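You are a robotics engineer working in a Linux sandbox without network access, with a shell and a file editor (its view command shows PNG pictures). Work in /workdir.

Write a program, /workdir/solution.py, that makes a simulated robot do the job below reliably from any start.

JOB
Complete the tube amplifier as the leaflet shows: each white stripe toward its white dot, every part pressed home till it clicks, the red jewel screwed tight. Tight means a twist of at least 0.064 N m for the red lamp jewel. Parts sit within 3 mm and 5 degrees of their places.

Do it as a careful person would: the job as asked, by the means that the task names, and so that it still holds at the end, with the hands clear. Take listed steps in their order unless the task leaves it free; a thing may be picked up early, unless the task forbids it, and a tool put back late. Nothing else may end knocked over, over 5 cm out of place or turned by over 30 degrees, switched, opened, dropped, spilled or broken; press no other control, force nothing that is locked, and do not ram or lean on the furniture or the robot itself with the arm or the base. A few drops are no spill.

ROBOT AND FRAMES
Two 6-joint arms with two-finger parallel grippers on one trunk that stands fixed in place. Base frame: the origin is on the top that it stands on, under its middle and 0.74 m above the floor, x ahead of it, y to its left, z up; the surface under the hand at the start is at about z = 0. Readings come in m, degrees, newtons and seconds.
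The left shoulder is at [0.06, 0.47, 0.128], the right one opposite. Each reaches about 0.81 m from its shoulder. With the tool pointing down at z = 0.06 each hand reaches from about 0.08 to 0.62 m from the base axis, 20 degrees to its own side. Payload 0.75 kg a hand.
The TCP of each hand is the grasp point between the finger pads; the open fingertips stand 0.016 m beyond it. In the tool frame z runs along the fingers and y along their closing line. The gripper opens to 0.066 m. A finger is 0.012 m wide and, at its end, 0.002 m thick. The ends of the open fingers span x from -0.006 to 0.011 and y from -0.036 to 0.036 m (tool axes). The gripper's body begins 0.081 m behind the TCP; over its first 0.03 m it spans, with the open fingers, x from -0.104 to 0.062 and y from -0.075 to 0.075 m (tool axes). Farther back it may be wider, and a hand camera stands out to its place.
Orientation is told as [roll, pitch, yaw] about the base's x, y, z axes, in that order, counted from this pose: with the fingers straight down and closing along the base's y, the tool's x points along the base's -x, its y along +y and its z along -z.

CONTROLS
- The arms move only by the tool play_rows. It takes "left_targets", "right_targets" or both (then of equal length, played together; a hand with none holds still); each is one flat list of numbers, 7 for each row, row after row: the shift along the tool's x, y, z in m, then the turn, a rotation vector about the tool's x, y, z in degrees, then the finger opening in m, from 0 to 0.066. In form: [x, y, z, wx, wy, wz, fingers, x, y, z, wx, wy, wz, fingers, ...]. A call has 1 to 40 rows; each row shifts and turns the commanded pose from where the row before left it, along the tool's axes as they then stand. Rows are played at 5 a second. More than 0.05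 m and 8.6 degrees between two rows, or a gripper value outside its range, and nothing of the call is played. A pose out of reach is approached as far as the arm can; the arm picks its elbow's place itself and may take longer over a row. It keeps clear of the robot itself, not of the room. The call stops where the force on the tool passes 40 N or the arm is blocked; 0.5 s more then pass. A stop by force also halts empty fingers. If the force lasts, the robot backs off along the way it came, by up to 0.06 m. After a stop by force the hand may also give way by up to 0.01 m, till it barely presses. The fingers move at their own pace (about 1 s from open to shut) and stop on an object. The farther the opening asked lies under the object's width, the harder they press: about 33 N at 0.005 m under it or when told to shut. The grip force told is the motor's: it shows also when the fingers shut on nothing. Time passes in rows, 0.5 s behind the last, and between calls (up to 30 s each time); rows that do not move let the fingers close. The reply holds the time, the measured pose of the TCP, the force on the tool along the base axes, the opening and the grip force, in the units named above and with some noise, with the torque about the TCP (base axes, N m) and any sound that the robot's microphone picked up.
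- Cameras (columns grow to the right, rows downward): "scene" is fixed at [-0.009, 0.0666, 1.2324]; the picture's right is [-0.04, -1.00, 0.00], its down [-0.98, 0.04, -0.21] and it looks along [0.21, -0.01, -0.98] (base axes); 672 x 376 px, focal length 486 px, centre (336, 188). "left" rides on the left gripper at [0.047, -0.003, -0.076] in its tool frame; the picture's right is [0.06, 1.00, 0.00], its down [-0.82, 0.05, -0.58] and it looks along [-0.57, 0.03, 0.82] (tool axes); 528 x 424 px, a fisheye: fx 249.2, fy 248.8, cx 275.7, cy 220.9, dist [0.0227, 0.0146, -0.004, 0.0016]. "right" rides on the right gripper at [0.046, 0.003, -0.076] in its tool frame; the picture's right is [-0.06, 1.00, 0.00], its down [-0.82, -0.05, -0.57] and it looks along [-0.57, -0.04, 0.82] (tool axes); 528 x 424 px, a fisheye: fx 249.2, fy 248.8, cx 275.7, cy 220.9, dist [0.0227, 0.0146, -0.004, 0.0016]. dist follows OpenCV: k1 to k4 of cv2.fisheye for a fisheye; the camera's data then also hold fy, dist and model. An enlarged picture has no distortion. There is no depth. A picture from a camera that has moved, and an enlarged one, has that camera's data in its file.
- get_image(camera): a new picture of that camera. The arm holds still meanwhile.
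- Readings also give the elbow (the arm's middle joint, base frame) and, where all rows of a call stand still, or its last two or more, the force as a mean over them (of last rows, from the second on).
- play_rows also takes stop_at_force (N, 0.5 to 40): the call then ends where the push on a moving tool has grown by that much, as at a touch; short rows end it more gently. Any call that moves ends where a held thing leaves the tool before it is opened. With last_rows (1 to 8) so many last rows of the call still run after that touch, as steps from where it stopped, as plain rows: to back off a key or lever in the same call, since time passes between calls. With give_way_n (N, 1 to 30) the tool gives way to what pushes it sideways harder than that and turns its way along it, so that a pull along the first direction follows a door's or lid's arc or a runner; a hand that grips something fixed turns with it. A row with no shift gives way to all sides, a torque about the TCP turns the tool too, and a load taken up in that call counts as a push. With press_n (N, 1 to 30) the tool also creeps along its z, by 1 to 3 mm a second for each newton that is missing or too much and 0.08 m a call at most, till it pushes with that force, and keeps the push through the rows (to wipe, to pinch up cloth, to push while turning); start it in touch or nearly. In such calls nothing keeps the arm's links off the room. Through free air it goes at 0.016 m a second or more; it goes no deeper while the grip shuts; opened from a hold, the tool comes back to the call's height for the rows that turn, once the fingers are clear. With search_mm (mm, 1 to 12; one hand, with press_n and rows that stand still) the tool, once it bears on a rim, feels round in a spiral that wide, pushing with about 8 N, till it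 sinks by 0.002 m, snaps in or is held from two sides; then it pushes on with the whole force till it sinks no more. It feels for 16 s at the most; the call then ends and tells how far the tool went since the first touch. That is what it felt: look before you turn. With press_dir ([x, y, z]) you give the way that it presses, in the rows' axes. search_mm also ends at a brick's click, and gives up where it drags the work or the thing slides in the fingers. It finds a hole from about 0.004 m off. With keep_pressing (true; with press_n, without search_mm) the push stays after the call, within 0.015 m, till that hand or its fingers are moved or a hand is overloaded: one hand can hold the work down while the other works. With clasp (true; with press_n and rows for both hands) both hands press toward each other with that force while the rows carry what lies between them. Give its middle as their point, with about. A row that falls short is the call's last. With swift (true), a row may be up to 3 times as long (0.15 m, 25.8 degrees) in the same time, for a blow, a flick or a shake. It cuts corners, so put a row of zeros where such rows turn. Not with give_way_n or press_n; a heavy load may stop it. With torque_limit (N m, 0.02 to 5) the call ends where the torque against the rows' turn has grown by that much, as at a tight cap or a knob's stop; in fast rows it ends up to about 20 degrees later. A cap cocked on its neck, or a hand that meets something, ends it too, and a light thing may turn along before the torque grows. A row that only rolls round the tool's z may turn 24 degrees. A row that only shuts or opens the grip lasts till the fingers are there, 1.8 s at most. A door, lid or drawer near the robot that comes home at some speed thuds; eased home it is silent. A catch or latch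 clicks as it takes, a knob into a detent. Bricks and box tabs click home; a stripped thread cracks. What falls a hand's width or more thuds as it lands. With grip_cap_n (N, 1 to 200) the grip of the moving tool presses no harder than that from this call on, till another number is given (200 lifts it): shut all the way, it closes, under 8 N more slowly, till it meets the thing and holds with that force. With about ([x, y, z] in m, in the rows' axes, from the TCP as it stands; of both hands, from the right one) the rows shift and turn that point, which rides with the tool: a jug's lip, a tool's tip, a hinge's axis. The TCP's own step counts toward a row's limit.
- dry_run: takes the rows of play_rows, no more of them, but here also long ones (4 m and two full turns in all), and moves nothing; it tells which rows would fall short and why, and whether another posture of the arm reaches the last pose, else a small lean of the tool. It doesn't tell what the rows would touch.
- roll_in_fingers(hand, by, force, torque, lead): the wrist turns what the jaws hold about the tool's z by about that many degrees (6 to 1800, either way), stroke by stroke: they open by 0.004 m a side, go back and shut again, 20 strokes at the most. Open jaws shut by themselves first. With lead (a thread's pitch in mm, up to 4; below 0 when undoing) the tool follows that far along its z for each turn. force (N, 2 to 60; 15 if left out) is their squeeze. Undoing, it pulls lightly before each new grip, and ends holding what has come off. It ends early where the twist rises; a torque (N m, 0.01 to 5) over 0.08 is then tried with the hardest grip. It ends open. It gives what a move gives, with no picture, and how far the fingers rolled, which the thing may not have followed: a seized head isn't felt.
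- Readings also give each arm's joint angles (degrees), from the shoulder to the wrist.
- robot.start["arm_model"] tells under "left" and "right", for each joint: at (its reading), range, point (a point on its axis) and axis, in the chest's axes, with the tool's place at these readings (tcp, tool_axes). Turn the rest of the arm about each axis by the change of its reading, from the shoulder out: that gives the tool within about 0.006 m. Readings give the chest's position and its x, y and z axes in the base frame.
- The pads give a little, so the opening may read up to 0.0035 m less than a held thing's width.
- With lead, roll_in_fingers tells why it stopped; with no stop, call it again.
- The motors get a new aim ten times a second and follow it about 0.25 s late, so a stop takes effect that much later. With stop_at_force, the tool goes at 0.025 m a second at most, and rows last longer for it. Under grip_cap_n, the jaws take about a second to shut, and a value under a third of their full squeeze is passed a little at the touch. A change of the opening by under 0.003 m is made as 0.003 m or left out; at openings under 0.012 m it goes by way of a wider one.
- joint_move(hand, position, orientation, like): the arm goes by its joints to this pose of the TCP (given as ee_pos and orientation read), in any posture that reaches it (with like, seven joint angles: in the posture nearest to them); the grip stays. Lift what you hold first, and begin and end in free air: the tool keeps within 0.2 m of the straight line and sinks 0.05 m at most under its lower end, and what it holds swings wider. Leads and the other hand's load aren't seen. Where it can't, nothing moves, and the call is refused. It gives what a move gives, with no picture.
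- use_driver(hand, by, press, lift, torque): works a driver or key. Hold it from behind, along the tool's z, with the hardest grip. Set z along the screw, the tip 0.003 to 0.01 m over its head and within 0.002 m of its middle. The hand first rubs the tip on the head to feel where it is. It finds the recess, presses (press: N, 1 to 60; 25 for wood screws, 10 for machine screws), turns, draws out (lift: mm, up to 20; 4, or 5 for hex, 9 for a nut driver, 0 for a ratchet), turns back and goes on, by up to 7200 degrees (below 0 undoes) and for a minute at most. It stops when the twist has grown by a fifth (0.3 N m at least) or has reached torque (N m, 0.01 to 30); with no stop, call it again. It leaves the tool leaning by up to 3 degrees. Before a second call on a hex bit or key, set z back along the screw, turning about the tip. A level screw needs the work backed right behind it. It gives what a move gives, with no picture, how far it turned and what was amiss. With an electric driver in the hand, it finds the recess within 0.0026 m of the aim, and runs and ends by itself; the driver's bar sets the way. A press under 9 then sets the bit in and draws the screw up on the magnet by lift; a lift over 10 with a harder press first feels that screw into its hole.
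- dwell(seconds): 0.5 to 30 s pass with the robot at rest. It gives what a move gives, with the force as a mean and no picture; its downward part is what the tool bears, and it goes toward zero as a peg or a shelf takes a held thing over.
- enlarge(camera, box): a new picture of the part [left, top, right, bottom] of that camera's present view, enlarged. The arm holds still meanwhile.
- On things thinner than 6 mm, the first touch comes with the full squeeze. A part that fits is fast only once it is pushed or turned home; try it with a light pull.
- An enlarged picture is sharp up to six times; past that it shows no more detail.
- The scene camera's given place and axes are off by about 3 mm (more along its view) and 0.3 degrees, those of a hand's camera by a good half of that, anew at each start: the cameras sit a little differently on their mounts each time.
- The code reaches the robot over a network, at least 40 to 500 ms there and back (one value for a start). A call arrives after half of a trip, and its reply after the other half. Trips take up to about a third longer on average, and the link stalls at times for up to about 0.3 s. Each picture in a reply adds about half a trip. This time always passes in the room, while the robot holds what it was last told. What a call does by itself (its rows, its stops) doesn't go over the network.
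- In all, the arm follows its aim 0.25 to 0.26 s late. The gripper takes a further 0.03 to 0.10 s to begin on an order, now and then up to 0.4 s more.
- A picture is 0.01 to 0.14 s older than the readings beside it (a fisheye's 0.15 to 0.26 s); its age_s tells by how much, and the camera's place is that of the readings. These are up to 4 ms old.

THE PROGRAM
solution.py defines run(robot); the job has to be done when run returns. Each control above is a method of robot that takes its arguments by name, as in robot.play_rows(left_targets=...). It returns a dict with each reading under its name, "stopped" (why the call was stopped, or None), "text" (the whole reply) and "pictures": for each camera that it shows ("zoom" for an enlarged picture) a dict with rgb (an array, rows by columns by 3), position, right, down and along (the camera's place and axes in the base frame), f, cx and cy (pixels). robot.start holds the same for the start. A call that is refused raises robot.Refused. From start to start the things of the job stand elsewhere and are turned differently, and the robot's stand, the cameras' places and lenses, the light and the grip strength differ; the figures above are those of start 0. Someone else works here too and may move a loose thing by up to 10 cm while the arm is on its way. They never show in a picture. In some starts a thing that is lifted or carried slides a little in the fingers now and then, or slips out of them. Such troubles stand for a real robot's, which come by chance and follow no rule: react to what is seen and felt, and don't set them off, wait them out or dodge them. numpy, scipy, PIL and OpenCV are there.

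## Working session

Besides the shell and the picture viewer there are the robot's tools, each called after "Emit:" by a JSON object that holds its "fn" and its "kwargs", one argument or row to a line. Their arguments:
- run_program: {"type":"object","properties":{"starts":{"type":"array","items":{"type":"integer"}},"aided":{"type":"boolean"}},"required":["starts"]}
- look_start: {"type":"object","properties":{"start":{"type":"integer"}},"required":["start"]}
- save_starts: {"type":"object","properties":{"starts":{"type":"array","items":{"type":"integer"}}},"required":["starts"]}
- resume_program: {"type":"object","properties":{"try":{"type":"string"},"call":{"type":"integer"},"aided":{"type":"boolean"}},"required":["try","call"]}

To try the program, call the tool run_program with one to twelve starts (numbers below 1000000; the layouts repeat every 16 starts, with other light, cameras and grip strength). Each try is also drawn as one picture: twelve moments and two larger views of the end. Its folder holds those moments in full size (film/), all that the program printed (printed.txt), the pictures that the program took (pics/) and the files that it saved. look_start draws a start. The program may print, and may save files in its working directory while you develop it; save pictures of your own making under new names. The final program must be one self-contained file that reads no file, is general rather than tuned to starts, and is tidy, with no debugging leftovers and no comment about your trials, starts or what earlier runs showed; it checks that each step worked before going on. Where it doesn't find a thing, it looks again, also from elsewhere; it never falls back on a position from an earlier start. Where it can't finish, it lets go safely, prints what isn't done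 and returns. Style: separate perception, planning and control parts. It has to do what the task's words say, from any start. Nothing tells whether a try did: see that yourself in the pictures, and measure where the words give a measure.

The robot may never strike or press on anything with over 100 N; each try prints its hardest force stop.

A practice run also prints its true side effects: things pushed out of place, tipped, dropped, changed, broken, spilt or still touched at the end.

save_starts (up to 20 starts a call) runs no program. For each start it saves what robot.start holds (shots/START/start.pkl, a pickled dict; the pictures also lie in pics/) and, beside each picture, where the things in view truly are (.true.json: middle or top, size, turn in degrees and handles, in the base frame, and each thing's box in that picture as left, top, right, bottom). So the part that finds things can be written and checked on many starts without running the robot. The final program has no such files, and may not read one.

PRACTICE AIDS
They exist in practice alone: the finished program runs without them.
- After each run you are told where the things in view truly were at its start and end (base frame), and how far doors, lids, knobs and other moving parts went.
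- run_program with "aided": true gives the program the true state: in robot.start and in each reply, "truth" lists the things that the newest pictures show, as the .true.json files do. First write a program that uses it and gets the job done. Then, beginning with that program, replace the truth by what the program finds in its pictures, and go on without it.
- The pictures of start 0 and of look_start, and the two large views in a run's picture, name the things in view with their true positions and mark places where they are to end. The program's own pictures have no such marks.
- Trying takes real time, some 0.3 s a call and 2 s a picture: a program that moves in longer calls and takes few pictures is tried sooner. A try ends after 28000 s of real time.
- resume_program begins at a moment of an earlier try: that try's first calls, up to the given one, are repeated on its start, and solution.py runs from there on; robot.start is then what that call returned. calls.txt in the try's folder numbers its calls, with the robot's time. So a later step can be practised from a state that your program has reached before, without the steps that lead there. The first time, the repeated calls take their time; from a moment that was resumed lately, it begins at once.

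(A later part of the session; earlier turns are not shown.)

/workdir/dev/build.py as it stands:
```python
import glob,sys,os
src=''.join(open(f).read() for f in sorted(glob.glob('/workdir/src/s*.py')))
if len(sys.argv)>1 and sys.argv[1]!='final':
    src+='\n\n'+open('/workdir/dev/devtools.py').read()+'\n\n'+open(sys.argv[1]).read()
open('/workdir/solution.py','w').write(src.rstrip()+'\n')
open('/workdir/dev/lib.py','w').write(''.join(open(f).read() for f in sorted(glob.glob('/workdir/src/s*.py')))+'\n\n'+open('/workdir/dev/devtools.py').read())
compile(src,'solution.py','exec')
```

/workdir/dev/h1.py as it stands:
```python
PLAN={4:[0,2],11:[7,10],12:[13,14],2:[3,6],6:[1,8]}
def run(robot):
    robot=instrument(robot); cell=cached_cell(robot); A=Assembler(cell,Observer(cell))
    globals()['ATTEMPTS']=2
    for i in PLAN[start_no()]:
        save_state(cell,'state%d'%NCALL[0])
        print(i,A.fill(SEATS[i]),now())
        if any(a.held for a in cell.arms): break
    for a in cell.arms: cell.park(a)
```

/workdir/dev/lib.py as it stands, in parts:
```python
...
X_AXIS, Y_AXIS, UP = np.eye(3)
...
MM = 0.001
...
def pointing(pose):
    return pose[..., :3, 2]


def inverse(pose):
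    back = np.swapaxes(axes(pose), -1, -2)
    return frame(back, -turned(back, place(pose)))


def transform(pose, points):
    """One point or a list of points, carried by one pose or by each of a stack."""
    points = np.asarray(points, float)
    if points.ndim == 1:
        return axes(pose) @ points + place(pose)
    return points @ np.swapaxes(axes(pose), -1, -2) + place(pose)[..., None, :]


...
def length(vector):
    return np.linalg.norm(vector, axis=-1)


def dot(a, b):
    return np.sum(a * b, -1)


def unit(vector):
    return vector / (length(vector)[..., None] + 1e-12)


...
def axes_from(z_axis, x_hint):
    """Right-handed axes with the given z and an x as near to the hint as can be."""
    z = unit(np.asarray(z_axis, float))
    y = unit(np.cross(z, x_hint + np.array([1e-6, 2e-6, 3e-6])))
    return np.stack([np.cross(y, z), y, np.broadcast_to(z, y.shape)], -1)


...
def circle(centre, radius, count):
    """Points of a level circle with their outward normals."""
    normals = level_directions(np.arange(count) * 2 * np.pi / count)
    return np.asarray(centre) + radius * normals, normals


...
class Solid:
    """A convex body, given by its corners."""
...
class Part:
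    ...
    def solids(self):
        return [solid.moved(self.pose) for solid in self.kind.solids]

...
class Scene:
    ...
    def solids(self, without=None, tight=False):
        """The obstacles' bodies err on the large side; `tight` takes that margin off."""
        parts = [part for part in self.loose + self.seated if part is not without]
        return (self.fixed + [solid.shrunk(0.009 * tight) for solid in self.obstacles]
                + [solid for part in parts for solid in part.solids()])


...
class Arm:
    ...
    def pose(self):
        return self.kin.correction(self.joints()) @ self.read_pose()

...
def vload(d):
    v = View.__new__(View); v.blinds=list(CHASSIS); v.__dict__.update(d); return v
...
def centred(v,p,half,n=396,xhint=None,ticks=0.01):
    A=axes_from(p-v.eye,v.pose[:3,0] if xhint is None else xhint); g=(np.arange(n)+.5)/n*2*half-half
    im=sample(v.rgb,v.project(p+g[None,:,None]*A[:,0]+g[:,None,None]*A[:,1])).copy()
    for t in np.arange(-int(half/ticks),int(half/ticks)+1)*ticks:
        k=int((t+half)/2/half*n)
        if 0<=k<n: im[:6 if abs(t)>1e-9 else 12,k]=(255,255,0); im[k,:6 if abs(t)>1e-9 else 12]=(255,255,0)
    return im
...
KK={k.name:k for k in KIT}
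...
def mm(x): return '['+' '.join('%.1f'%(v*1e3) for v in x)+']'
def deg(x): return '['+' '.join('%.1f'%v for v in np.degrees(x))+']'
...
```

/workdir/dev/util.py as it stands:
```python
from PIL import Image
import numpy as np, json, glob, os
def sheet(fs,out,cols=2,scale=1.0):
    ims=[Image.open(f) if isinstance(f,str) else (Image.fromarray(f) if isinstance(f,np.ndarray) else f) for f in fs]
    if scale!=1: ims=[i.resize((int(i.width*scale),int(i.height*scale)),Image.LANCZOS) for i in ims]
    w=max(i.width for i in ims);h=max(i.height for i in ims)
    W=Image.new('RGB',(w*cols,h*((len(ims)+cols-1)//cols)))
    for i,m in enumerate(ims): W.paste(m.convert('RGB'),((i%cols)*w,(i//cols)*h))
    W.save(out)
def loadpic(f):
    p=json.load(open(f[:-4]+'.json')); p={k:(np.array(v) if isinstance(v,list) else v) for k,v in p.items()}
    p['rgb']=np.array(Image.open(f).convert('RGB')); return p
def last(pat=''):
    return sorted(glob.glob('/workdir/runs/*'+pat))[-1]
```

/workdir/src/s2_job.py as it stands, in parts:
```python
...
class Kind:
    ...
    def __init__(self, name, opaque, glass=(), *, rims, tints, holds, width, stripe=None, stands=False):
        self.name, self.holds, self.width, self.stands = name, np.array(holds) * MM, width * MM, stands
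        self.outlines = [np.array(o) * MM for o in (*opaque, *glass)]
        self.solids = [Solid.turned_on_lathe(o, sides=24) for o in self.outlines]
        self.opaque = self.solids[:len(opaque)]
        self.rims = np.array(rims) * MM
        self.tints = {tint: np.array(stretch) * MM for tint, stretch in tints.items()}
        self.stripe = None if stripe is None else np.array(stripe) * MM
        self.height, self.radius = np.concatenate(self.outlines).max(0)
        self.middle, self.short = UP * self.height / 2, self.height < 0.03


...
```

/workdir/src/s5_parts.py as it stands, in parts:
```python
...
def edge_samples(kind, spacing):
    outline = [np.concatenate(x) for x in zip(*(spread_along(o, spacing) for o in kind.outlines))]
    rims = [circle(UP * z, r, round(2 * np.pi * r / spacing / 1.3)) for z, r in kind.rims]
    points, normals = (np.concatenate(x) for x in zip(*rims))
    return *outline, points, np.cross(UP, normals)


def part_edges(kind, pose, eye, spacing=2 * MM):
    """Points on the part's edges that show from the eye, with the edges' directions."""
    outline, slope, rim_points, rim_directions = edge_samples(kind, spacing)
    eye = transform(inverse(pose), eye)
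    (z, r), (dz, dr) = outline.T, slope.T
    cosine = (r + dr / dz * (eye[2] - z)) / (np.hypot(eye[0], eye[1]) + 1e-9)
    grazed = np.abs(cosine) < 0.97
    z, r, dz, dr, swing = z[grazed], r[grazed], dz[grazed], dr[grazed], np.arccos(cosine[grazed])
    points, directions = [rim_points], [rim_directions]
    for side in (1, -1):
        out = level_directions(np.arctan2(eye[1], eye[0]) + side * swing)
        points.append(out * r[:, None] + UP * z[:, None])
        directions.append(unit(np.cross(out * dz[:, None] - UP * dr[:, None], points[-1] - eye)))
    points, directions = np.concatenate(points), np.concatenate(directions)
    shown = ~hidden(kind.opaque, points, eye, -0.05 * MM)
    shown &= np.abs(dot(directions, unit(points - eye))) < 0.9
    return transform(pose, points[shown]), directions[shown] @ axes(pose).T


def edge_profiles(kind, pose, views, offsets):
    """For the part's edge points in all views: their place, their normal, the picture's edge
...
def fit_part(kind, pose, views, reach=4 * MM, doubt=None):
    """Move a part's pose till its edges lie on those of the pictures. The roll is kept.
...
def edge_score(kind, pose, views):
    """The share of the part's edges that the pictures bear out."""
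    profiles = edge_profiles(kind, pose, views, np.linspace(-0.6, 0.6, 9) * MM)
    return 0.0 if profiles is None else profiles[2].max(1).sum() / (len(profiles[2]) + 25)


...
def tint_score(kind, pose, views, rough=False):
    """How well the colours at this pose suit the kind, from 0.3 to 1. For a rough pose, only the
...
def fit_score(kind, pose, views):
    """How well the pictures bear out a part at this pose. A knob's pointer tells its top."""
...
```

View /workdir/pics/a.png

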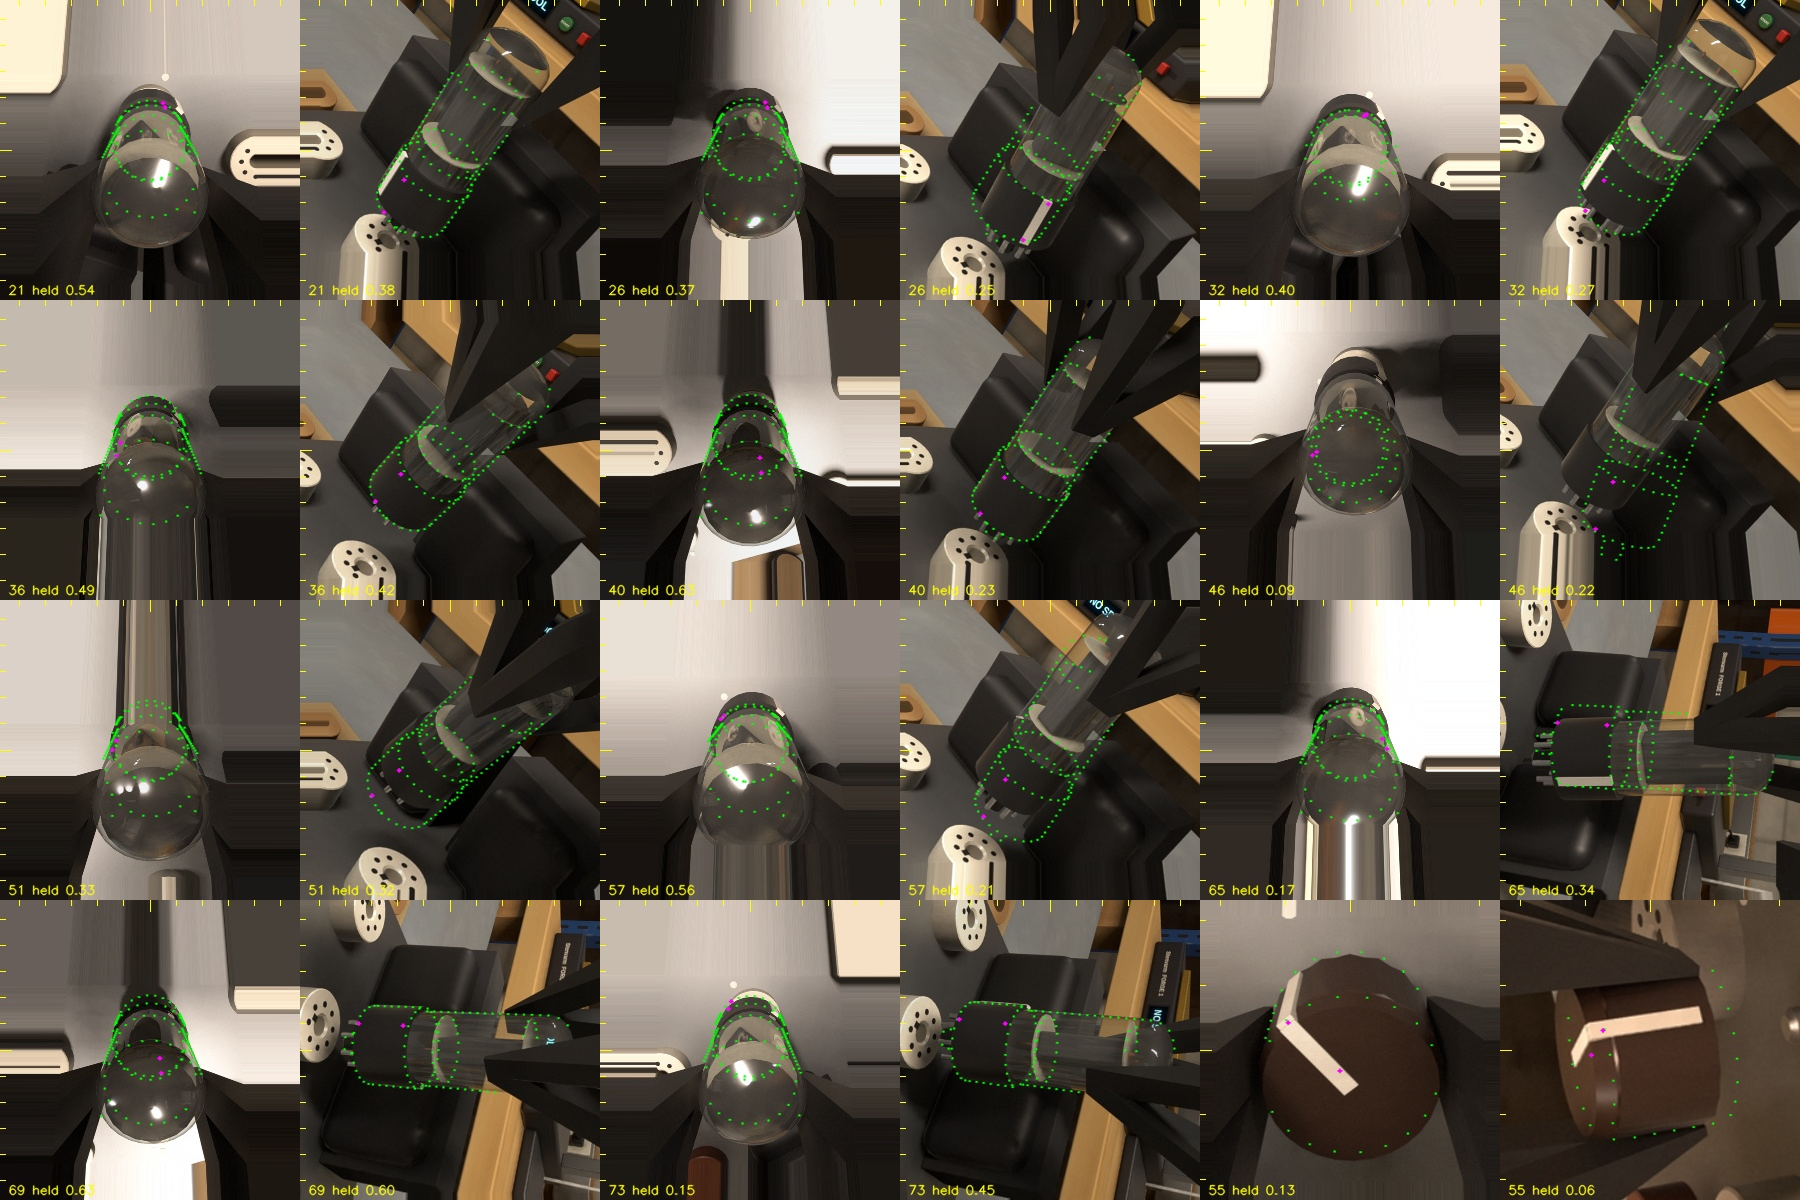

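```bash
cd /workdir; cat src/s3b_body.py; cat dev/data.py; cat src/s5b_search.py
```

```text
# ======================================================================================
# The arms: their shape
# ======================================================================================

PAD = np.array([0.003, 0.0, 0.0])
FINGER_TIP, UPPER_ARM_RADIUS, FOREARM_RADIUS = 0.016, 0.06, 0.04
# Cuts through a finger: z in the tool frame, least and greatest x, thickness.
FINGER_CUTS = np.array([[16, -3, 9, 2], [-20, -12, 14, 14], [-60, -27, 27, 26], [-81, -30, 30, 28]]) * MM
# Boxes of the hand in the tool frame: rail, camera, motor and wrist.
HAND_BOXES = np.array([[(-36, 36), (-75, 75), (-125, -81)], [(30, 63), (-16, 16), (-105, -70)],
                       [(-125, -35), (-28, 28), (-160, -82)], [(-40, 40), (-40, 40), (-240, -125)]]) * MM


@cache
def hand_solids(opening):
    """The two fingers and the boxes of the hand, in the tool frame."""
    fingers = [Solid([(x, side * (opening / 2 + out), z) for z, low, high, thickness in FINGER_CUTS
                      for x in (low, high) for out in (0, thickness)]) for side in (1, -1)]
    return fingers + [Solid.box(*box) for box in HAND_BOXES]


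def box_balls(box, radius):
    """Balls along the edges and over the faces of a box, as rows of centre and radius."""
    lines = [np.linspace(low + radius, high - radius, int((high - low) / (2.2 * radius)) + 1) for low, high in box]
    centres = grid(*lines)
    outer = np.any((centres == centres.min(0)) | (centres == centres.max(0)), 1)
    return np.c_[centres[outer], np.full(outer.sum(), 1.2 * radius)]


@cache
def hand_balls(opening):
    """Balls that fill the hand, in the tool frame."""
    balls = [box_balls(box, radius) for box, radius in zip(HAND_BOXES, (0.011, 0.011, 0.014, 0.02))]
    for z in np.array([15, 10, 4, -3, -11, -20, -30, -42, -56, -70]) * MM:
        low, high, thickness = (np.interp(-z, -FINGER_CUTS[:, 0], FINGER_CUTS[:, k]) for k in (1, 2, 3))
        radius = thickness / 2
        balls += [[(x, side * (opening / 2 + radius), z, radius) for side in (1, -1)
                   for x in np.linspace(low + radius, high - radius, 3)]]
    return np.concatenate(balls)


def part_balls(kind, pose):
    """Balls that fill a part at the given pose."""
    heights = np.linspace(0.4 * kind.radius, kind.height - 0.4 * kind.radius, int(kind.height / 0.012) + 1)
    return np.c_[transform(pose, heights[:, None] * UP), np.full(len(heights), kind.radius)]


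def rod(start, end, radius):
    body = Solid.turned_on_lathe([(-radius / 2, radius), (length(end - start) + radius / 2, radius)], sides=8)
    return body.moved(frame(axes_from(end - start, X_AXIS), start))


def arm_solids(kin, joints, opening):
    elbow, wrist, tool = kin.true_chain(joints)
    return ([solid.moved(tool) for solid in hand_solids(opening)]
            + [rod(kin.true_shoulder, elbow, UPPER_ARM_RADIUS), rod(elbow, wrist, FOREARM_RADIUS)])


def stand_solids(kins):
    """The arms' feet and the post between them."""
    feet = [Solid.turned_on_lathe(profile, kin.true_shoulder[:2], sides=12) for kin in kins
            for profile in ([(0, 0.113), (0.022, 0.113)], [(0, 0.075), (0.17, 0.075)])]
    middle = np.mean([kin.true_shoulder[:2] for kin in kins], 0) - [kins[0].shoulder[0], 0]
    return feet + [Solid.turned_on_lathe(profile, middle, sides=12)
                   for profile in ([(0, 0.06), (0.13, 0.05)], [(0, 0.04), (1.0, 0.04)])]


def gap_to_solids(centres, radii, solids, enough=0.03):
    """For each stack of balls: its least distance from the solids, counted up to `enough`."""
    points, radii = centres.reshape(-1, 3), np.broadcast_to(radii, centres.shape[:-1]).ravel()
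    order = np.argsort(points[:, 2] - radii)
    points, radii, gaps = points[order], radii[order], np.full(len(points), enough)
    low, high = points.T - (radii + enough), points.T + (radii + enough)
    lowest, highest = low.min(1), high.max(1)
    for solid in solids:
        if np.all(solid.low < highest) and np.all(solid.high > lowest):
            count = np.searchsorted(low[2], solid.high[2])
            near = np.flatnonzero((high[1, :count] > solid.low[1]) & (low[1, :count] < solid.high[1])
                                  & (high[0, :count] > solid.low[0]) & (low[0, :count] < solid.high[0])
                                  & (high[2, :count] > solid.low[2]))
            gaps[near] = np.minimum(gaps[near], solid.distance(points[near]) - radii[near])
    gaps[order] = gaps.copy()
    return gaps.reshape(centres.shape[:-1]).min(-1)


def gap_to_link(centres, radii, start, end, radius):
    along, offsets = (end - start)[:, None], centres - start[:, None]
    nearest = np.clip(dot(offsets, along) / dot(along, along), 0, 1)[..., None] * along
    return (length(offsets - nearest) - radii - radius).min(-1)


def arm_gaps(kin, joints, balls, solids):
    """For each row of joint angles: how near the arm, with these balls as its hand, comes to the
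    solids or to itself."""
    elbow, wrist, tool = kin.true_chain(joints)
    shoulder = np.broadcast_to(kin.true_shoulder, elbow.shape)
    hand, outer = transform(tool, balls[:, :3]), (balls[:, 3] > 0.008) & (balls[:, 3] < 0.02)
    links = [shoulder + (elbow - shoulder) * share for share in (0.7, 1.0)]
    links += [elbow + (wrist - elbow) * share for share in (0.2, 0.4, 0.6, 0.8)]
    radii = np.r_[balls[:, 3], [UPPER_ARM_RADIUS] * 2, [FOREARM_RADIUS] * 4]
    return np.min([gap_to_solids(np.concatenate([hand, np.stack(links, 1)], 1), radii, solids),
                   gap_to_link(hand[:, outer], balls[outer, 3], elbow, links[-1], FOREARM_RADIUS - 0.022),
                   gap_to_link(hand[:, outer], balls[outer, 3], shoulder, elbow, UPPER_ARM_RADIUS - 0.022)], 0)


import sys,json,glob; sys.path.insert(0,'/workdir/dev')
from lib import *
from util import *
def survey(s):
    D=pickle.load(open(f'/workdir/data/survey{s}.pkl','rb'))
    return [vload(z) for d in D for z in d[3]],[(vload(d[1]),vload(d[2])) for d in D]
def truth(s):
    T={}
    for f in glob.glob(f'/workdir/shots/{s%16}/pics/*.true.json'):
        for x in json.load(open(f))['things']: T[(x['name'],tuple(x['centre']))]=x
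    C=np.array([x for x in T.values() if 'chassis' in x['name']][0]['centre'])*[1,1,0]
    return [(x['name'],np.array(x['centre'])-C,x['yaw'],x['tilt']) for x in T.values() if 'chassis' not in x['name']],C
def mosaic(Z,z=0.012,res=0.001,X=(0.32,-0.36),Y=(0.75,-0.75)):
    xs=np.arange(X[0],X[1],-res); ys=np.arange(Y[0],Y[1],-res)
    P=np.stack([*np.meshgrid(xs,ys,indexing='ij'),np.full((len(xs),len(ys)),z)],-1)
    out=np.zeros((len(xs),len(ys),3),np.uint8); best=np.full(out.shape[:2],9.); n=np.zeros(out.shape[:2],int)
    for v in Z:
        px=v.project(P); ok=v.shows(px); d=length((P-v.eye)[...,:2]); n+=ok; ok&=d<best
        out[ok]=sample(v.rgb,px[ok]); best[ok]=d[ok]
    return out,n
KN={'small tube':SMALL_TUBE,'blue capacitor':CAPACITOR,'black power tube':POWER_TUBE,'brown rectifier tube':RECTIFIER,'tube shield':SHIELD,'pointer knob':KNOB,'jewel':JEWEL}
def posed(k,c,axis): R=axes_from(axis,UP if abs(axis[2])<.9 else X_AXIS); return frame(R,c-R@k.middle)
def overlay(v,k,pose,half=None,n=396,pts=None):
    c=transform(pose,k.middle); half=half or max(k.height,2*k.radius)*0.6
    A=axes_from(c-v.eye,v.pose[:3,0]); im=centred(v,c,half,n)
    P=part_edges(k,pose,v.eye)[0] if pts is None else pts; P=P[~hidden(v.blinds,P,v.eye,.0005)]
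    l=(P-v.eye)@A; uv=(l[:,:2]/l[:,2:]*length(c-v.eye)+half)/2/half*n-.5
    for u in uv: cv2.circle(im,(int(u[0]*16),int(u[1]*16)),10,(0,255,0),-1,cv2.LINE_AA,4)
    return im
# ======================================================================================
# Perception: finding the loose parts
# ======================================================================================

CELL, LAYER, SHEET_HEIGHT = 2 * MM, 4 * MM, 0.02
TABLE_AREA = np.array([[-0.345, -0.68], [0.3, 0.68]])
LEVELS = [(0.0, TABLE_AREA), (BOARD_TOP, BOARD_AREA + [[-0.02], [0.02]]), (DECK, DECK_AREA)]
FOUND_SCORE, SURE_SCORE = 0.33, 0.52


@dataclass(eq=False)
class Part:
    kind: Kind
    pose: np.ndarray
    score: float = 1.0
    misses: int = 0
    roll_known: bool = False
    unseen: np.ndarray = field(default_factory=lambda: np.ones(len(ROLLS)))

    @property
    def middle(self):
        return transform(self.pose, self.kind.middle)

    def solids(self):
        return [solid.moved(self.pose) for solid in self.kind.solids]

    def roll_to(self, pose):
        """Roll the part's frame about its axis till its x points as near as can be like the pose's."""
        x, y, _ = axes(pose)[:, 0] @ axes(self.pose)
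        self.pose = self.pose @ frame(rot_z(np.arctan2(y, x)))
        self.unseen = np.roll(self.unseen, -round(np.arctan2(y, x) / ROLLS[1]))

    def note_stripe(self, views, clarity):
        """Roll the frame to the stripe if a view shows it this clearly; else note which sides were seen."""
        if self.kind.stripe is None:
            return
        sightings = [find_stripe(self.kind, self.pose, view) for view in views]
        roll, clearest, _ = max(sightings, key=lambda s: s[1] * (s[1] > clarity) * s[2][round(s[0] / ROLLS[1]) % len(ROLLS)])
        seen = np.max([seen for _, _, seen in sightings], 0)
        self.unseen = self.unseen * (1 - 0.8 * np.clip(2 * seen - 0.6, 0, 1))
        if clearest > clarity:
            self.roll_to(self.pose @ frame(rot_z(roll)))
        self.roll_known = clearest > clarity or (self.roll_known and seen[0] < 0.6)

    def can_rest(self):
        """Whether the part could be at rest so: not sunk into the table, and not on a round head."""
        lowest = min(solid.low[2] for solid in self.solids())
        on_head = pointing(self.pose)[2] < -0.8 and self.kind not in (CAPACITOR, SHIELD, KNOB)
        return lowest > ground_height(self.middle) - BOARD_TOP - 2 * MM and not on_head

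    def runs_into(self, solids):
        """Whether much of the part's axis lies in the solids."""
        axis = transform(self.pose, np.linspace(0.1, 0.9, 9)[:, None] * UP * self.kind.height)
        return bool(solids) and np.mean(np.min([solid.distance(axis) for solid in solids], 0) < 2 * MM) > 0.4


def cell_places(low, shape, height):
    return grid(np.arange(shape[0]), np.arange(shape[1]), [0]).reshape(*shape, 3) * CELL + [*low, height]


def edges_laid_flat(view):
    """A view's edges on a level sheet: the eye, the sheet's first corner and the sheet."""
    corners = view.on_level(grid((0, view.size[0]), (0, view.size[1])), SHEET_HEIGHT)[:, :2]
    corners = np.clip(corners, view.eye[:2] - 1.3 * view.eye[2], view.eye[:2] + 1.3 * view.eye[2])
    places = cell_places(corners.min(0), (np.ptp(corners, axis=0) / CELL).astype(int) + 2, SHEET_HEIGHT)
    pixels = view.project(places)
    pixel_size = length(view.on_level(view.size / 2, SHEET_HEIGHT) - view.eye) / view.focal[0]
    soft = cv2.GaussianBlur(view.edges.astype(np.float32) - 128, (0, 0), 1.1 * MM / pixel_size)
    edge = sample(soft, pixels) @ [1, 1j] / 127
    along = np.sqrt(edge)
    (xu, xv), (yu, yv) = (np.moveaxis(np.gradient(pixels, axis=k), -1, 0) for k in (0, 1))
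    flat = (yv * along.real - yu * along.imag) + 1j * (xu * along.imag - xv * along.real)
    flat = flat ** 2 * np.abs(edge) / (np.abs(flat) ** 2 + 1e-12)
    raised = places.reshape(-1, 3) + UP * within(DECK_AREA, places).reshape(-1, 1) * DECK
    shown = ~hidden(view.blinds, raised, view.eye).reshape(places.shape[:2]) & view.shows(pixels)
    weight = shown * unit(view.eye - places)[..., 2] ** 4
    return view.eye, corners.min(0), np.dstack([flat.real * weight, flat.imag * weight, weight]).astype(np.float32)


class EdgeMap:
    """The edges of several views on level layers over a ground; where the views agree, they add up."""

    BORDER = 32

    def __init__(self, sheets, ground, area):
        self.sheets, self.ground, self.low = sheets, ground, area[0]
        self.shape = tuple(np.ceil((area[1] - area[0]) / CELL).astype(int))
        self.layer = lru_cache(12)(self._layer)

    def _layer(self, index):
        height, low = self.ground + index * LAYER, self.low - self.BORDER * CELL
        total = np.zeros((*np.add(self.shape, 2 * self.BORDER), 3), np.float32)
        for eye, corner, sheet in self.sheets:
            scale = (eye[2] - height) / (eye[2] - SHEET_HEIGHT)
            first = (eye[:2] + (corner - eye[:2]) * scale - low) / CELL
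            a = np.clip(first, 0, total.shape[:2]).astype(int)
            b = np.clip(first + np.multiply(sheet.shape[:2], scale), 0, total.shape[:2]).astype(int)
            if np.all(b > a):
                move = np.array([[scale, 0, first[1] - a[1]], [0, scale, first[0] - a[0]]])
                total[a[0]:b[0], a[1]:b[1]] += cv2.warpAffine(sheet, move, tuple((b - a)[::-1].tolist()))
        return [total[..., k] / (total[..., 2] + 0.3) for k in (0, 1)]

    def match(self, kind, pose):
        """How well the part's edges fit at every cell, for a pose given over the origin."""
        points, directions = part_edges(kind, pose, np.array([0.01, 0.0, 1.0]), 4 * MM)
        twice = 2 * np.arctan2(directions[:, 1], directions[:, 0])
        cells = np.round(points / [CELL, CELL, LAYER]).astype(int) + [self.BORDER, self.BORDER, 0]
        total = np.zeros(self.shape, np.float32)
        for k in np.argsort(cells[:, 2]):
            i, j, index = cells[k]
            for image, share in zip(self.layer(index), (np.cos(twice[k]), np.sin(twice[k]))):
                cv2.scaleAdd(image[i:i + self.shape[0], j:j + self.shape[1]], share / len(points), total, total)
        return total

    def guesses(self, kind, poses):
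        """The poses at which the part fits better than anywhere nearby, as (fit, pose)."""
        best, which = np.full(self.shape, -1, np.float32), np.zeros(self.shape, int)
        for index, pose in enumerate(poses):
            fit = self.match(kind, pose)
            which[fit > best] = index
            best = np.maximum(best, fit)
        peaks = np.argwhere((best == cv2.dilate(best, np.ones((7, 7)))) & (best > 0.05))
        return [(best[i, j], shifted(poses[which[i, j]], [*(self.low + np.array([i, j]) * CELL), self.ground]))
                for i, j in peaks]


def resting_poses(kind):
    """The ways a part can rest over the origin: lying, and standing on either end."""
    headings = np.linspace(0, 2 * np.pi, 16 if kind.short else 40, endpoint=False)
    lying = axes_from(level_directions(headings), UP)
    return [frame(lying, UP * kind.radius - lying @ kind.middle), [np.eye(4), end_for_end(kind, np.eye(4))]]


def come_to_rest(part, views):
    """The part's pose at the very height of the flat ground, if it seems to stand or lie on that."""
    kind, axis = part.kind, pointing(part.pose)
    grounds = ground_height(np.concatenate([solid.corners for solid in part.solids()]))
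    standing = abs(axis[2]) > 0.98 and kind.stands
    if np.ptp(grounds) > 0 or not (standing or abs(axis[2]) < 0.12):
        return part.pose
    rotation = axes_from(axis * ([0, 0, 1] if standing else [1, 1, 0]), axes(part.pose)[:, 0])
    height = grounds[0] + (kind.height / 2 if standing else kind.radius - 0.3 * MM)
    if abs(height - part.middle[2]) > 4 * MM:
        return part.pose
    resting = frame(rotation, [*part.middle[:2], height] - rotation @ kind.middle)
    return fit_part(kind, resting, views, 3 * MM, np.diag([0.003, 0.003, 0.1, 0.004, 0.004, 0.00005]) ** 2)


def views_of(point, views, count=4):
    """The views that show a point best."""
    usable = [v for v in views if v.shows(v.project(point), 25) and not hidden(v.blinds, point[None], v.eye)[0]]
    return sorted(usable, key=lambda view: length(view.eye - point) / view.focal[0])[:count]


def rough_guesses(views, kinds, area):
    """For each kind, lists of likely poses (lying, standing) within the area, the best first."""
    sheets = [edges_laid_flat(view) for view in views]
    guesses = {kind: [[], []] for kind in kinds}
    for ground, extent in LEVELS:
        window = np.stack([np.maximum(extent[0], area[0]), np.minimum(extent[1], area[1])])
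        if np.all(window[1] - window[0] > CELL):
            edges = EdgeMap(sheets, ground, window)
            for posture in (0, 1):
                for kind in kinds:
                    if kind.short or not (posture and ground == DECK):
                        guesses[kind][posture] += edges.guesses(kind, resting_poses(kind)[posture])
            edges.layer.cache_clear()
    return {kind: [[pose for _, pose in sorted(group, key=lambda guess: -guess[0])] for group in groups]
            for kind, groups in guesses.items()}


def best_parts(parts, wanted, least_score):
    """The best-scored parts that do not run into each other, up to wanted[kind] of each kind."""
    chosen = []
    for part in sorted(parts, key=lambda part: -part.score):
        if (part.score > least_score and sum(other.kind is part.kind for other in chosen) < wanted[part.kind]
                and not any(part.runs_into(other.solids()) or other.runs_into(part.solids()) for other in chosen)):
            chosen.append(part)
    return chosen


def find_parts(views, wanted, known, area=TABLE_AREA):
    """Up to wanted[kind] parts of each kind that lie in the area and outside the known solids."""
    guesses, fitted = rough_guesses(views, wanted, area), []
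    for kind in sorted(wanted, key=lambda kind: -kind.height):
        taken = known + [solid for part in best_parts(fitted, wanted, SURE_SCORE) for solid in part.solids()]
        for group, patience in zip(guesses[kind], (12, 16) if kind.short else (36 if kind is SMALL_TUBE else 16, 8)):
            for pose in group[:200]:
                guess, ends = Part(kind, pose), [pose, end_for_end(kind, pose)]
                seen_in = [] if guess.runs_into(taken) else views_of(guess.middle, views)
                if seen_in and max(tint_score(kind, end, seen_in, rough=True) for end in ends) > 0.33:
                    score, pose = best_fit(kind, ends, seen_in, 5 * MM)
                    part = Part(kind, pose, score)
                    if part.can_rest() and not part.runs_into(known):
                        fitted.append(part)
                    patience -= 1
                if not patience:
                    break
    return best_parts(fitted, wanted, FOUND_SCORE)
```

```bash
cd /workdir; cat src/s1_geometry.py | sed -n 1,188p | grep -v '^$' | cut -c1-140
```

```text
# ======================================================================================
# Geometry. Poses are 4 x 4 matrices; most helpers also take whole stacks of them.
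# ======================================================================================
X_AXIS, Y_AXIS, UP = np.eye(3)
TOOL_DOWN = np.diag([-1.0, 1.0, -1.0])
MM = 0.001
rad = np.radians
def rot_about(axis, angle):
    i, j = (axis + 1) % 3, (axis + 2) % 3
    turn = np.zeros((*np.shape(angle), 3, 3))
    turn[..., axis, axis] = 1
    turn[..., i, i] = turn[..., j, j] = np.cos(angle)
    turn[..., j, i] = np.sin(angle)
    turn[..., i, j] = -turn[..., j, i]
    return turn
rot_x, rot_y, rot_z = (partial(rot_about, axis) for axis in range(3))
def rot(vector):
    return Rotation.from_rotvec(np.array(vector, float)).as_matrix()
def rot_vector(matrix):
    return Rotation.from_matrix(matrix).as_rotvec()
def turned(rotation, vector):
    return (rotation @ np.asarray(vector, float)[..., None])[..., 0]
def frame(rotation=np.eye(3), position=(0, 0, 0)):
    position = np.asarray(position, float)
    pose = np.zeros((*np.broadcast_shapes(rotation.shape[:-2], position.shape[:-1]), 4, 4))
    pose[..., :3, :3], pose[..., :3, 3], pose[..., 3, 3] = rotation, position, 1
    return pose
def place(pose):
    return pose[..., :3, 3]
def axes(pose):
    return pose[..., :3, :3]
def pointing(pose):
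    return pose[..., :3, 2]
def inverse(pose):
    back = np.swapaxes(axes(pose), -1, -2)
    return frame(back, -turned(back, place(pose)))
def transform(pose, points):
    """One point or a list of points, carried by one pose or by each of a stack."""
    points = np.asarray(points, float)
    if points.ndim == 1:
        return axes(pose) @ points + place(pose)
    return points @ np.swapaxes(axes(pose), -1, -2) + place(pose)[..., None, :]
def shifted(pose, shift):
    return frame(axes(pose), place(pose) + shift)
def backed_off(pose, distance):
    return shifted(pose, -distance * pointing(pose))
def nudged(pose, step, about):
    """The pose turned by step[:3] about a point and shifted by step[3:]."""
    turn = rot(step[:3])
    return frame(turn @ axes(pose), turn @ (place(pose) - about) + about + step[3:])
def length(vector):
    return np.linalg.norm(vector, axis=-1)
def dot(a, b):
    return np.sum(a * b, -1)
def unit(vector):
    return vector / (length(vector)[..., None] + 1e-12)
def wrap(angle):
    return (angle + np.pi) % (2 * np.pi) - np.pi
def angle_between(a, b):
    return np.arccos(np.clip(dot(unit(a), unit(b)), -1, 1))
def axes_from(z_axis, x_hint):
    """Right-handed axes with the given z and an x as near to the hint as can be."""
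    z = unit(np.asarray(z_axis, float))
    y = unit(np.cross(z, x_hint + np.array([1e-6, 2e-6, 3e-6])))
    return np.stack([np.cross(y, z), y, np.broadcast_to(z, y.shape)], -1)
def pose_gap(a, b):
    """Distance and angle between two poses."""
    cosine = (np.sum(axes(a) * axes(b), (-1, -2)) - 1) / 2
    return length(place(a) - place(b)), np.arccos(np.clip(cosine, -1, 1))
def straight_line(start, end, step, turn_step=rad(6)):
    """Poses from after the start up to the end, evenly spaced."""
    shift, turn = place(end) - place(start), rot_vector(axes(start).T @ axes(end))
    count = max(1, int(np.ceil(max(length(shift) / step, length(turn) / turn_step))))
    share = np.arange(1, count + 1)[:, None] / count
    return frame(axes(start) @ rot(turn * share), place(start) + shift * share)
def level_directions(angles):
    return np.stack([np.cos(angles), np.sin(angles), np.zeros(np.shape(angles))], -1)
def circle(centre, radius, count):
    """Points of a level circle with their outward normals."""
    normals = level_directions(np.arange(count) * 2 * np.pi / count)
    return np.asarray(centre) + radius * normals, normals
def grid(*values):
    """Every combination of the given values, one in each row."""
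    return np.stack(np.meshgrid(*values, indexing="ij"), -1).reshape(-1, len(values))
class Solid:
    """A convex body, given by its corners."""
    def __init__(self, corners, planes=None):
        self.corners = np.asarray(corners, float)
        self.planes = np.unique(ConvexHull(self.corners).equations.round(7), axis=0) if planes is None else planes
        self.low, self.high = self.corners.min(0), self.corners.max(0)
    @staticmethod
    def box(xs, ys, zs):
        return Solid(grid(xs, ys, zs))
    @staticmethod
    def turned_on_lathe(profile, at=(0, 0), sides=16):
        """The body round an upright axis with the given (height, radius) corners."""
        return Solid(np.concatenate([circle((*at, z), r, sides)[0] for z, r in profile]))
    @staticmethod
    def around(points):
        """A body with 26 faces that holds all the points."""
        normals = unit(np.delete(grid(*[(-1, 0, 1)] * 3), 13, 0))
        return Solid(points, np.c_[normals, -(points @ normals.T).max(0)])
    def moved(self, pose):
        normals = self.planes[:, :3] @ axes(pose).T
        return Solid(transform(pose, self.corners), np.c_[normals, self.planes[:, 3] - normals @ place(pose)])
    def shrunk(self, margin):
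        return Solid(self.corners, self.planes + [0, 0, 0, margin])
    def distance(self, points):
        """A lower bound of the points' distance; negative inside."""
        return (self.planes[:, :3] @ points.T + self.planes[:, 3:]).max(0)
    def hides(self, points, eye, margin=0.0):
        """Which points cannot be seen from the eye for this body, grown by the margin."""
        near = self.planes[:, :3] @ points.T + self.planes[:, 3:] - margin
        far = (self.planes[:, :3] @ eye + self.planes[:, 3] - margin)[:, None]
        crossing = near / np.where(near == far, 1e-12, near - far)
        enters = np.where(near > 0, np.where(far > 0, 2, crossing), 0).max(0)
        leaves = np.where((near <= 0) & (far > 0), crossing, 1).min(0)
        return enters < leaves
def hidden(solids, points, eye, margin=0.0):
    out = np.zeros(len(points), bool)
    for solid in solids:
        out |= solid.hides(points, eye, margin)
    return out
```

```bash
cd /workdir; python3 - <<'EOF'
p='src/s5_parts.py'; s=open(p).read()
s=s.replace('''    return *outline, points, np.cross(UP, normals)


def part_edges''','''    return *outline, points, np.cross(UP, normals)


@cache
def dome_samples(kind, spacing):
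    """Points on the folds of a part's dome, their directions, and the normals below and above them."""
    dome, found = kind.outlines[-1], []
    slopes = np.r_[unit(np.diff(dome, axis=0)), [[0, -1]]]
    for (z, r), below, above in zip(dome[1:], slopes, slopes[1:]):
        points, out = circle(UP * z, r, round(2 * np.pi * r / spacing))
        found.append([points, np.cross(UP, out), *(out * dz - UP * dr for dz, dr in (below, above))])
    return [np.concatenate(x) for x in zip(*found)]


def part_edges''')
s=s.replace('''    points, directions = [rim_points], [rim_directions]
''','''    points, directions = [rim_points], [rim_directions]
    if kind.domed:
        folds, along, below, above = dome_samples(kind, spacing)
        on_skyline = dot(below, eye - folds) * dot(above, eye - folds) < 0
        points, directions = points + [folds[on_skyline]], directions + [along[on_skyline]]
''')
open(p,'w').write(s)
p='src/s2_job.py'; s=open(p).read()
s=s.replace("self.opaque = self.solids[:len(opaque)]","self.opaque, self.domed = self.solids[:len(opaque)], bool(glass)")
open(p,'w').write(s)
EOF
python3 dev/build.py dev/h1.py
cat > dev/ovd.py <<'EOF'
from data import *
def loadov(f):
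    D=pickle.load(open(f,'rb')); V=[]
    for d,bl in D['views']:
        v=vload(dict(d,rgb=cv2.imdecode(d['rgb'],1))); v.blinds=[Solid(*b) for b in bl]; V.append(v)
    D['views']=V; D['kind']=KK[D['kind']]
    return D
def strength_overlay(v,k,pose,n=450,text=''):
    c=transform(pose,k.middle); half=max(k.height*0.62,2*k.radius*0.9)
    A=axes_from(c-v.eye,v.pose[:3,0]); im=centred(v,c,half,n)
    im=(255*(im/255.)**0.6).astype(np.uint8)
    pr=edge_profiles(k,pose,[v],np.linspace(-0.6,0.6,9)*MM)
    if pr is not None:
        l=(pr[0]-v.eye)@A; uv=(l[:,:2]/l[:,2:]*length(c-v.eye)+half)/2/half*n-.5
        for u,s in zip(uv,pr[2].max(1)):
            col=(0,255,0) if s>.5 else (255,255,0) if s>.2 else (255,0,0)
            cv2.circle(im,(int(u[0]*16),int(u[1]*16)),12,col,-1,cv2.LINE_AA,4)
    cv2.putText(im,text,(8,n-6),0,0.5,(0,255,255),1,cv2.LINE_AA)
    return im
def save(ims,cols,f='/workdir/pics/a.png'):
    ims=ims+[np.zeros_like(ims[0])]*(-len(ims)%cols)
    cv2.imwrite(f,np.vstack([np.hstack(ims[i:i+cols]) for i in range(0,len(ims),cols)])[...,::-1])
EOF
cd dev; cat > t30.py <<'EOF'
from ovd import *
D0=loadov('/workdir/runs/016_start2/ov/0069.pkl'); g=inverse(D0['tool'])@D0['after']
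ims=[]
for n in (21,26,46,51,65,73):
    D=loadov('/workdir/runs/016_start2/ov/%04d.pkl'%n); k=D['kind']; p=D['tool']@g
    p2=fit_part(k,p,D['views'],2*MM)
    print(n,[round(edge_score(k,p,[v]),2) for v in D['views']],[round(edge_score(k,p2,[v]),2) for v in D['views']],[round(tint_score(k,p2,[v]),2) for v in D['views']],mm(transform(inverse(D['tool'])@p2,k.middle)),deg(pointing(inverse(D['tool'])@p2)),fit_score(k,p2,D['views']),fit_score(k,D['after'],D['views']),[v.rgb.shape for v in D['views']])
    ims+=[strength_overlay(v,k,p2,text=str(n)) for v in D['views']]
save(ims,4)
EOF
python3 t30.py
```

```text
21 [np.float64(0.61), np.float64(0.48)] [np.float64(0.61), np.float64(0.56)] [np.float64(0.98), np.float64(0.49)] [7.0 -0.2 34.0] [0.4 -0.3 -57.3] 0.4541162144131677 0.4760211569469739 [(528, 528, 3), (528, 528, 3)]
26 [np.float64(0.62), np.float64(0.3)] [np.float64(0.58), np.float64(0.63)] [np.float64(0.3), np.float64(0.86)] [7.6 -0.2 33.9] [0.5 -0.2 -57.3] 0.19117404748510278 0.3599917879632131 [(528, 528, 3), (528, 528, 3)]
46 [np.float64(0.6), np.float64(0.54)] [np.float64(0.6), np.float64(0.57)] [np.float64(0.49), np.float64(0.31)] [7.0 0.6 34.0] [0.5 -0.2 -57.3] 0.2196235924273752 0.31039828748645726 [(528, 528, 3), (528, 528, 3)]
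51 [np.float64(0.55), np.float64(0.56)] [np.float64(0.56), np.float64(0.55)] [np.float64(0.67), np.float64(0.31)] [7.1 0.6 34.7] [-0.0 -0.0 -57.3] 0.18116461838579262 0.4237748615910113 [(528, 528, 3), (528, 528, 3)]
65 [np.float64(0.62), np.float64(0.37)] [np.float64(0.61), np.float64(0.56)] [np.float64(0.3), np.float64(1.0)] [7.4 0.2 33.7] [0.3 -0.2 -57.3] 0.18859504514370454 0.4370249681228815 [(528, 528, 3), (528, 528, 3)]
73 [np.float64(0.6), np.float64(0.61)] [np.float64(0.63), np.float64(0.61)] [np.float64(0.3), np.float64(0.88)] [6.5 0.3 34.8] [1.1 -0.1 -57.3] 0.24026574171577914 0.19071180686001496 [(528, 528, 3), (528, 528, 3)]
```

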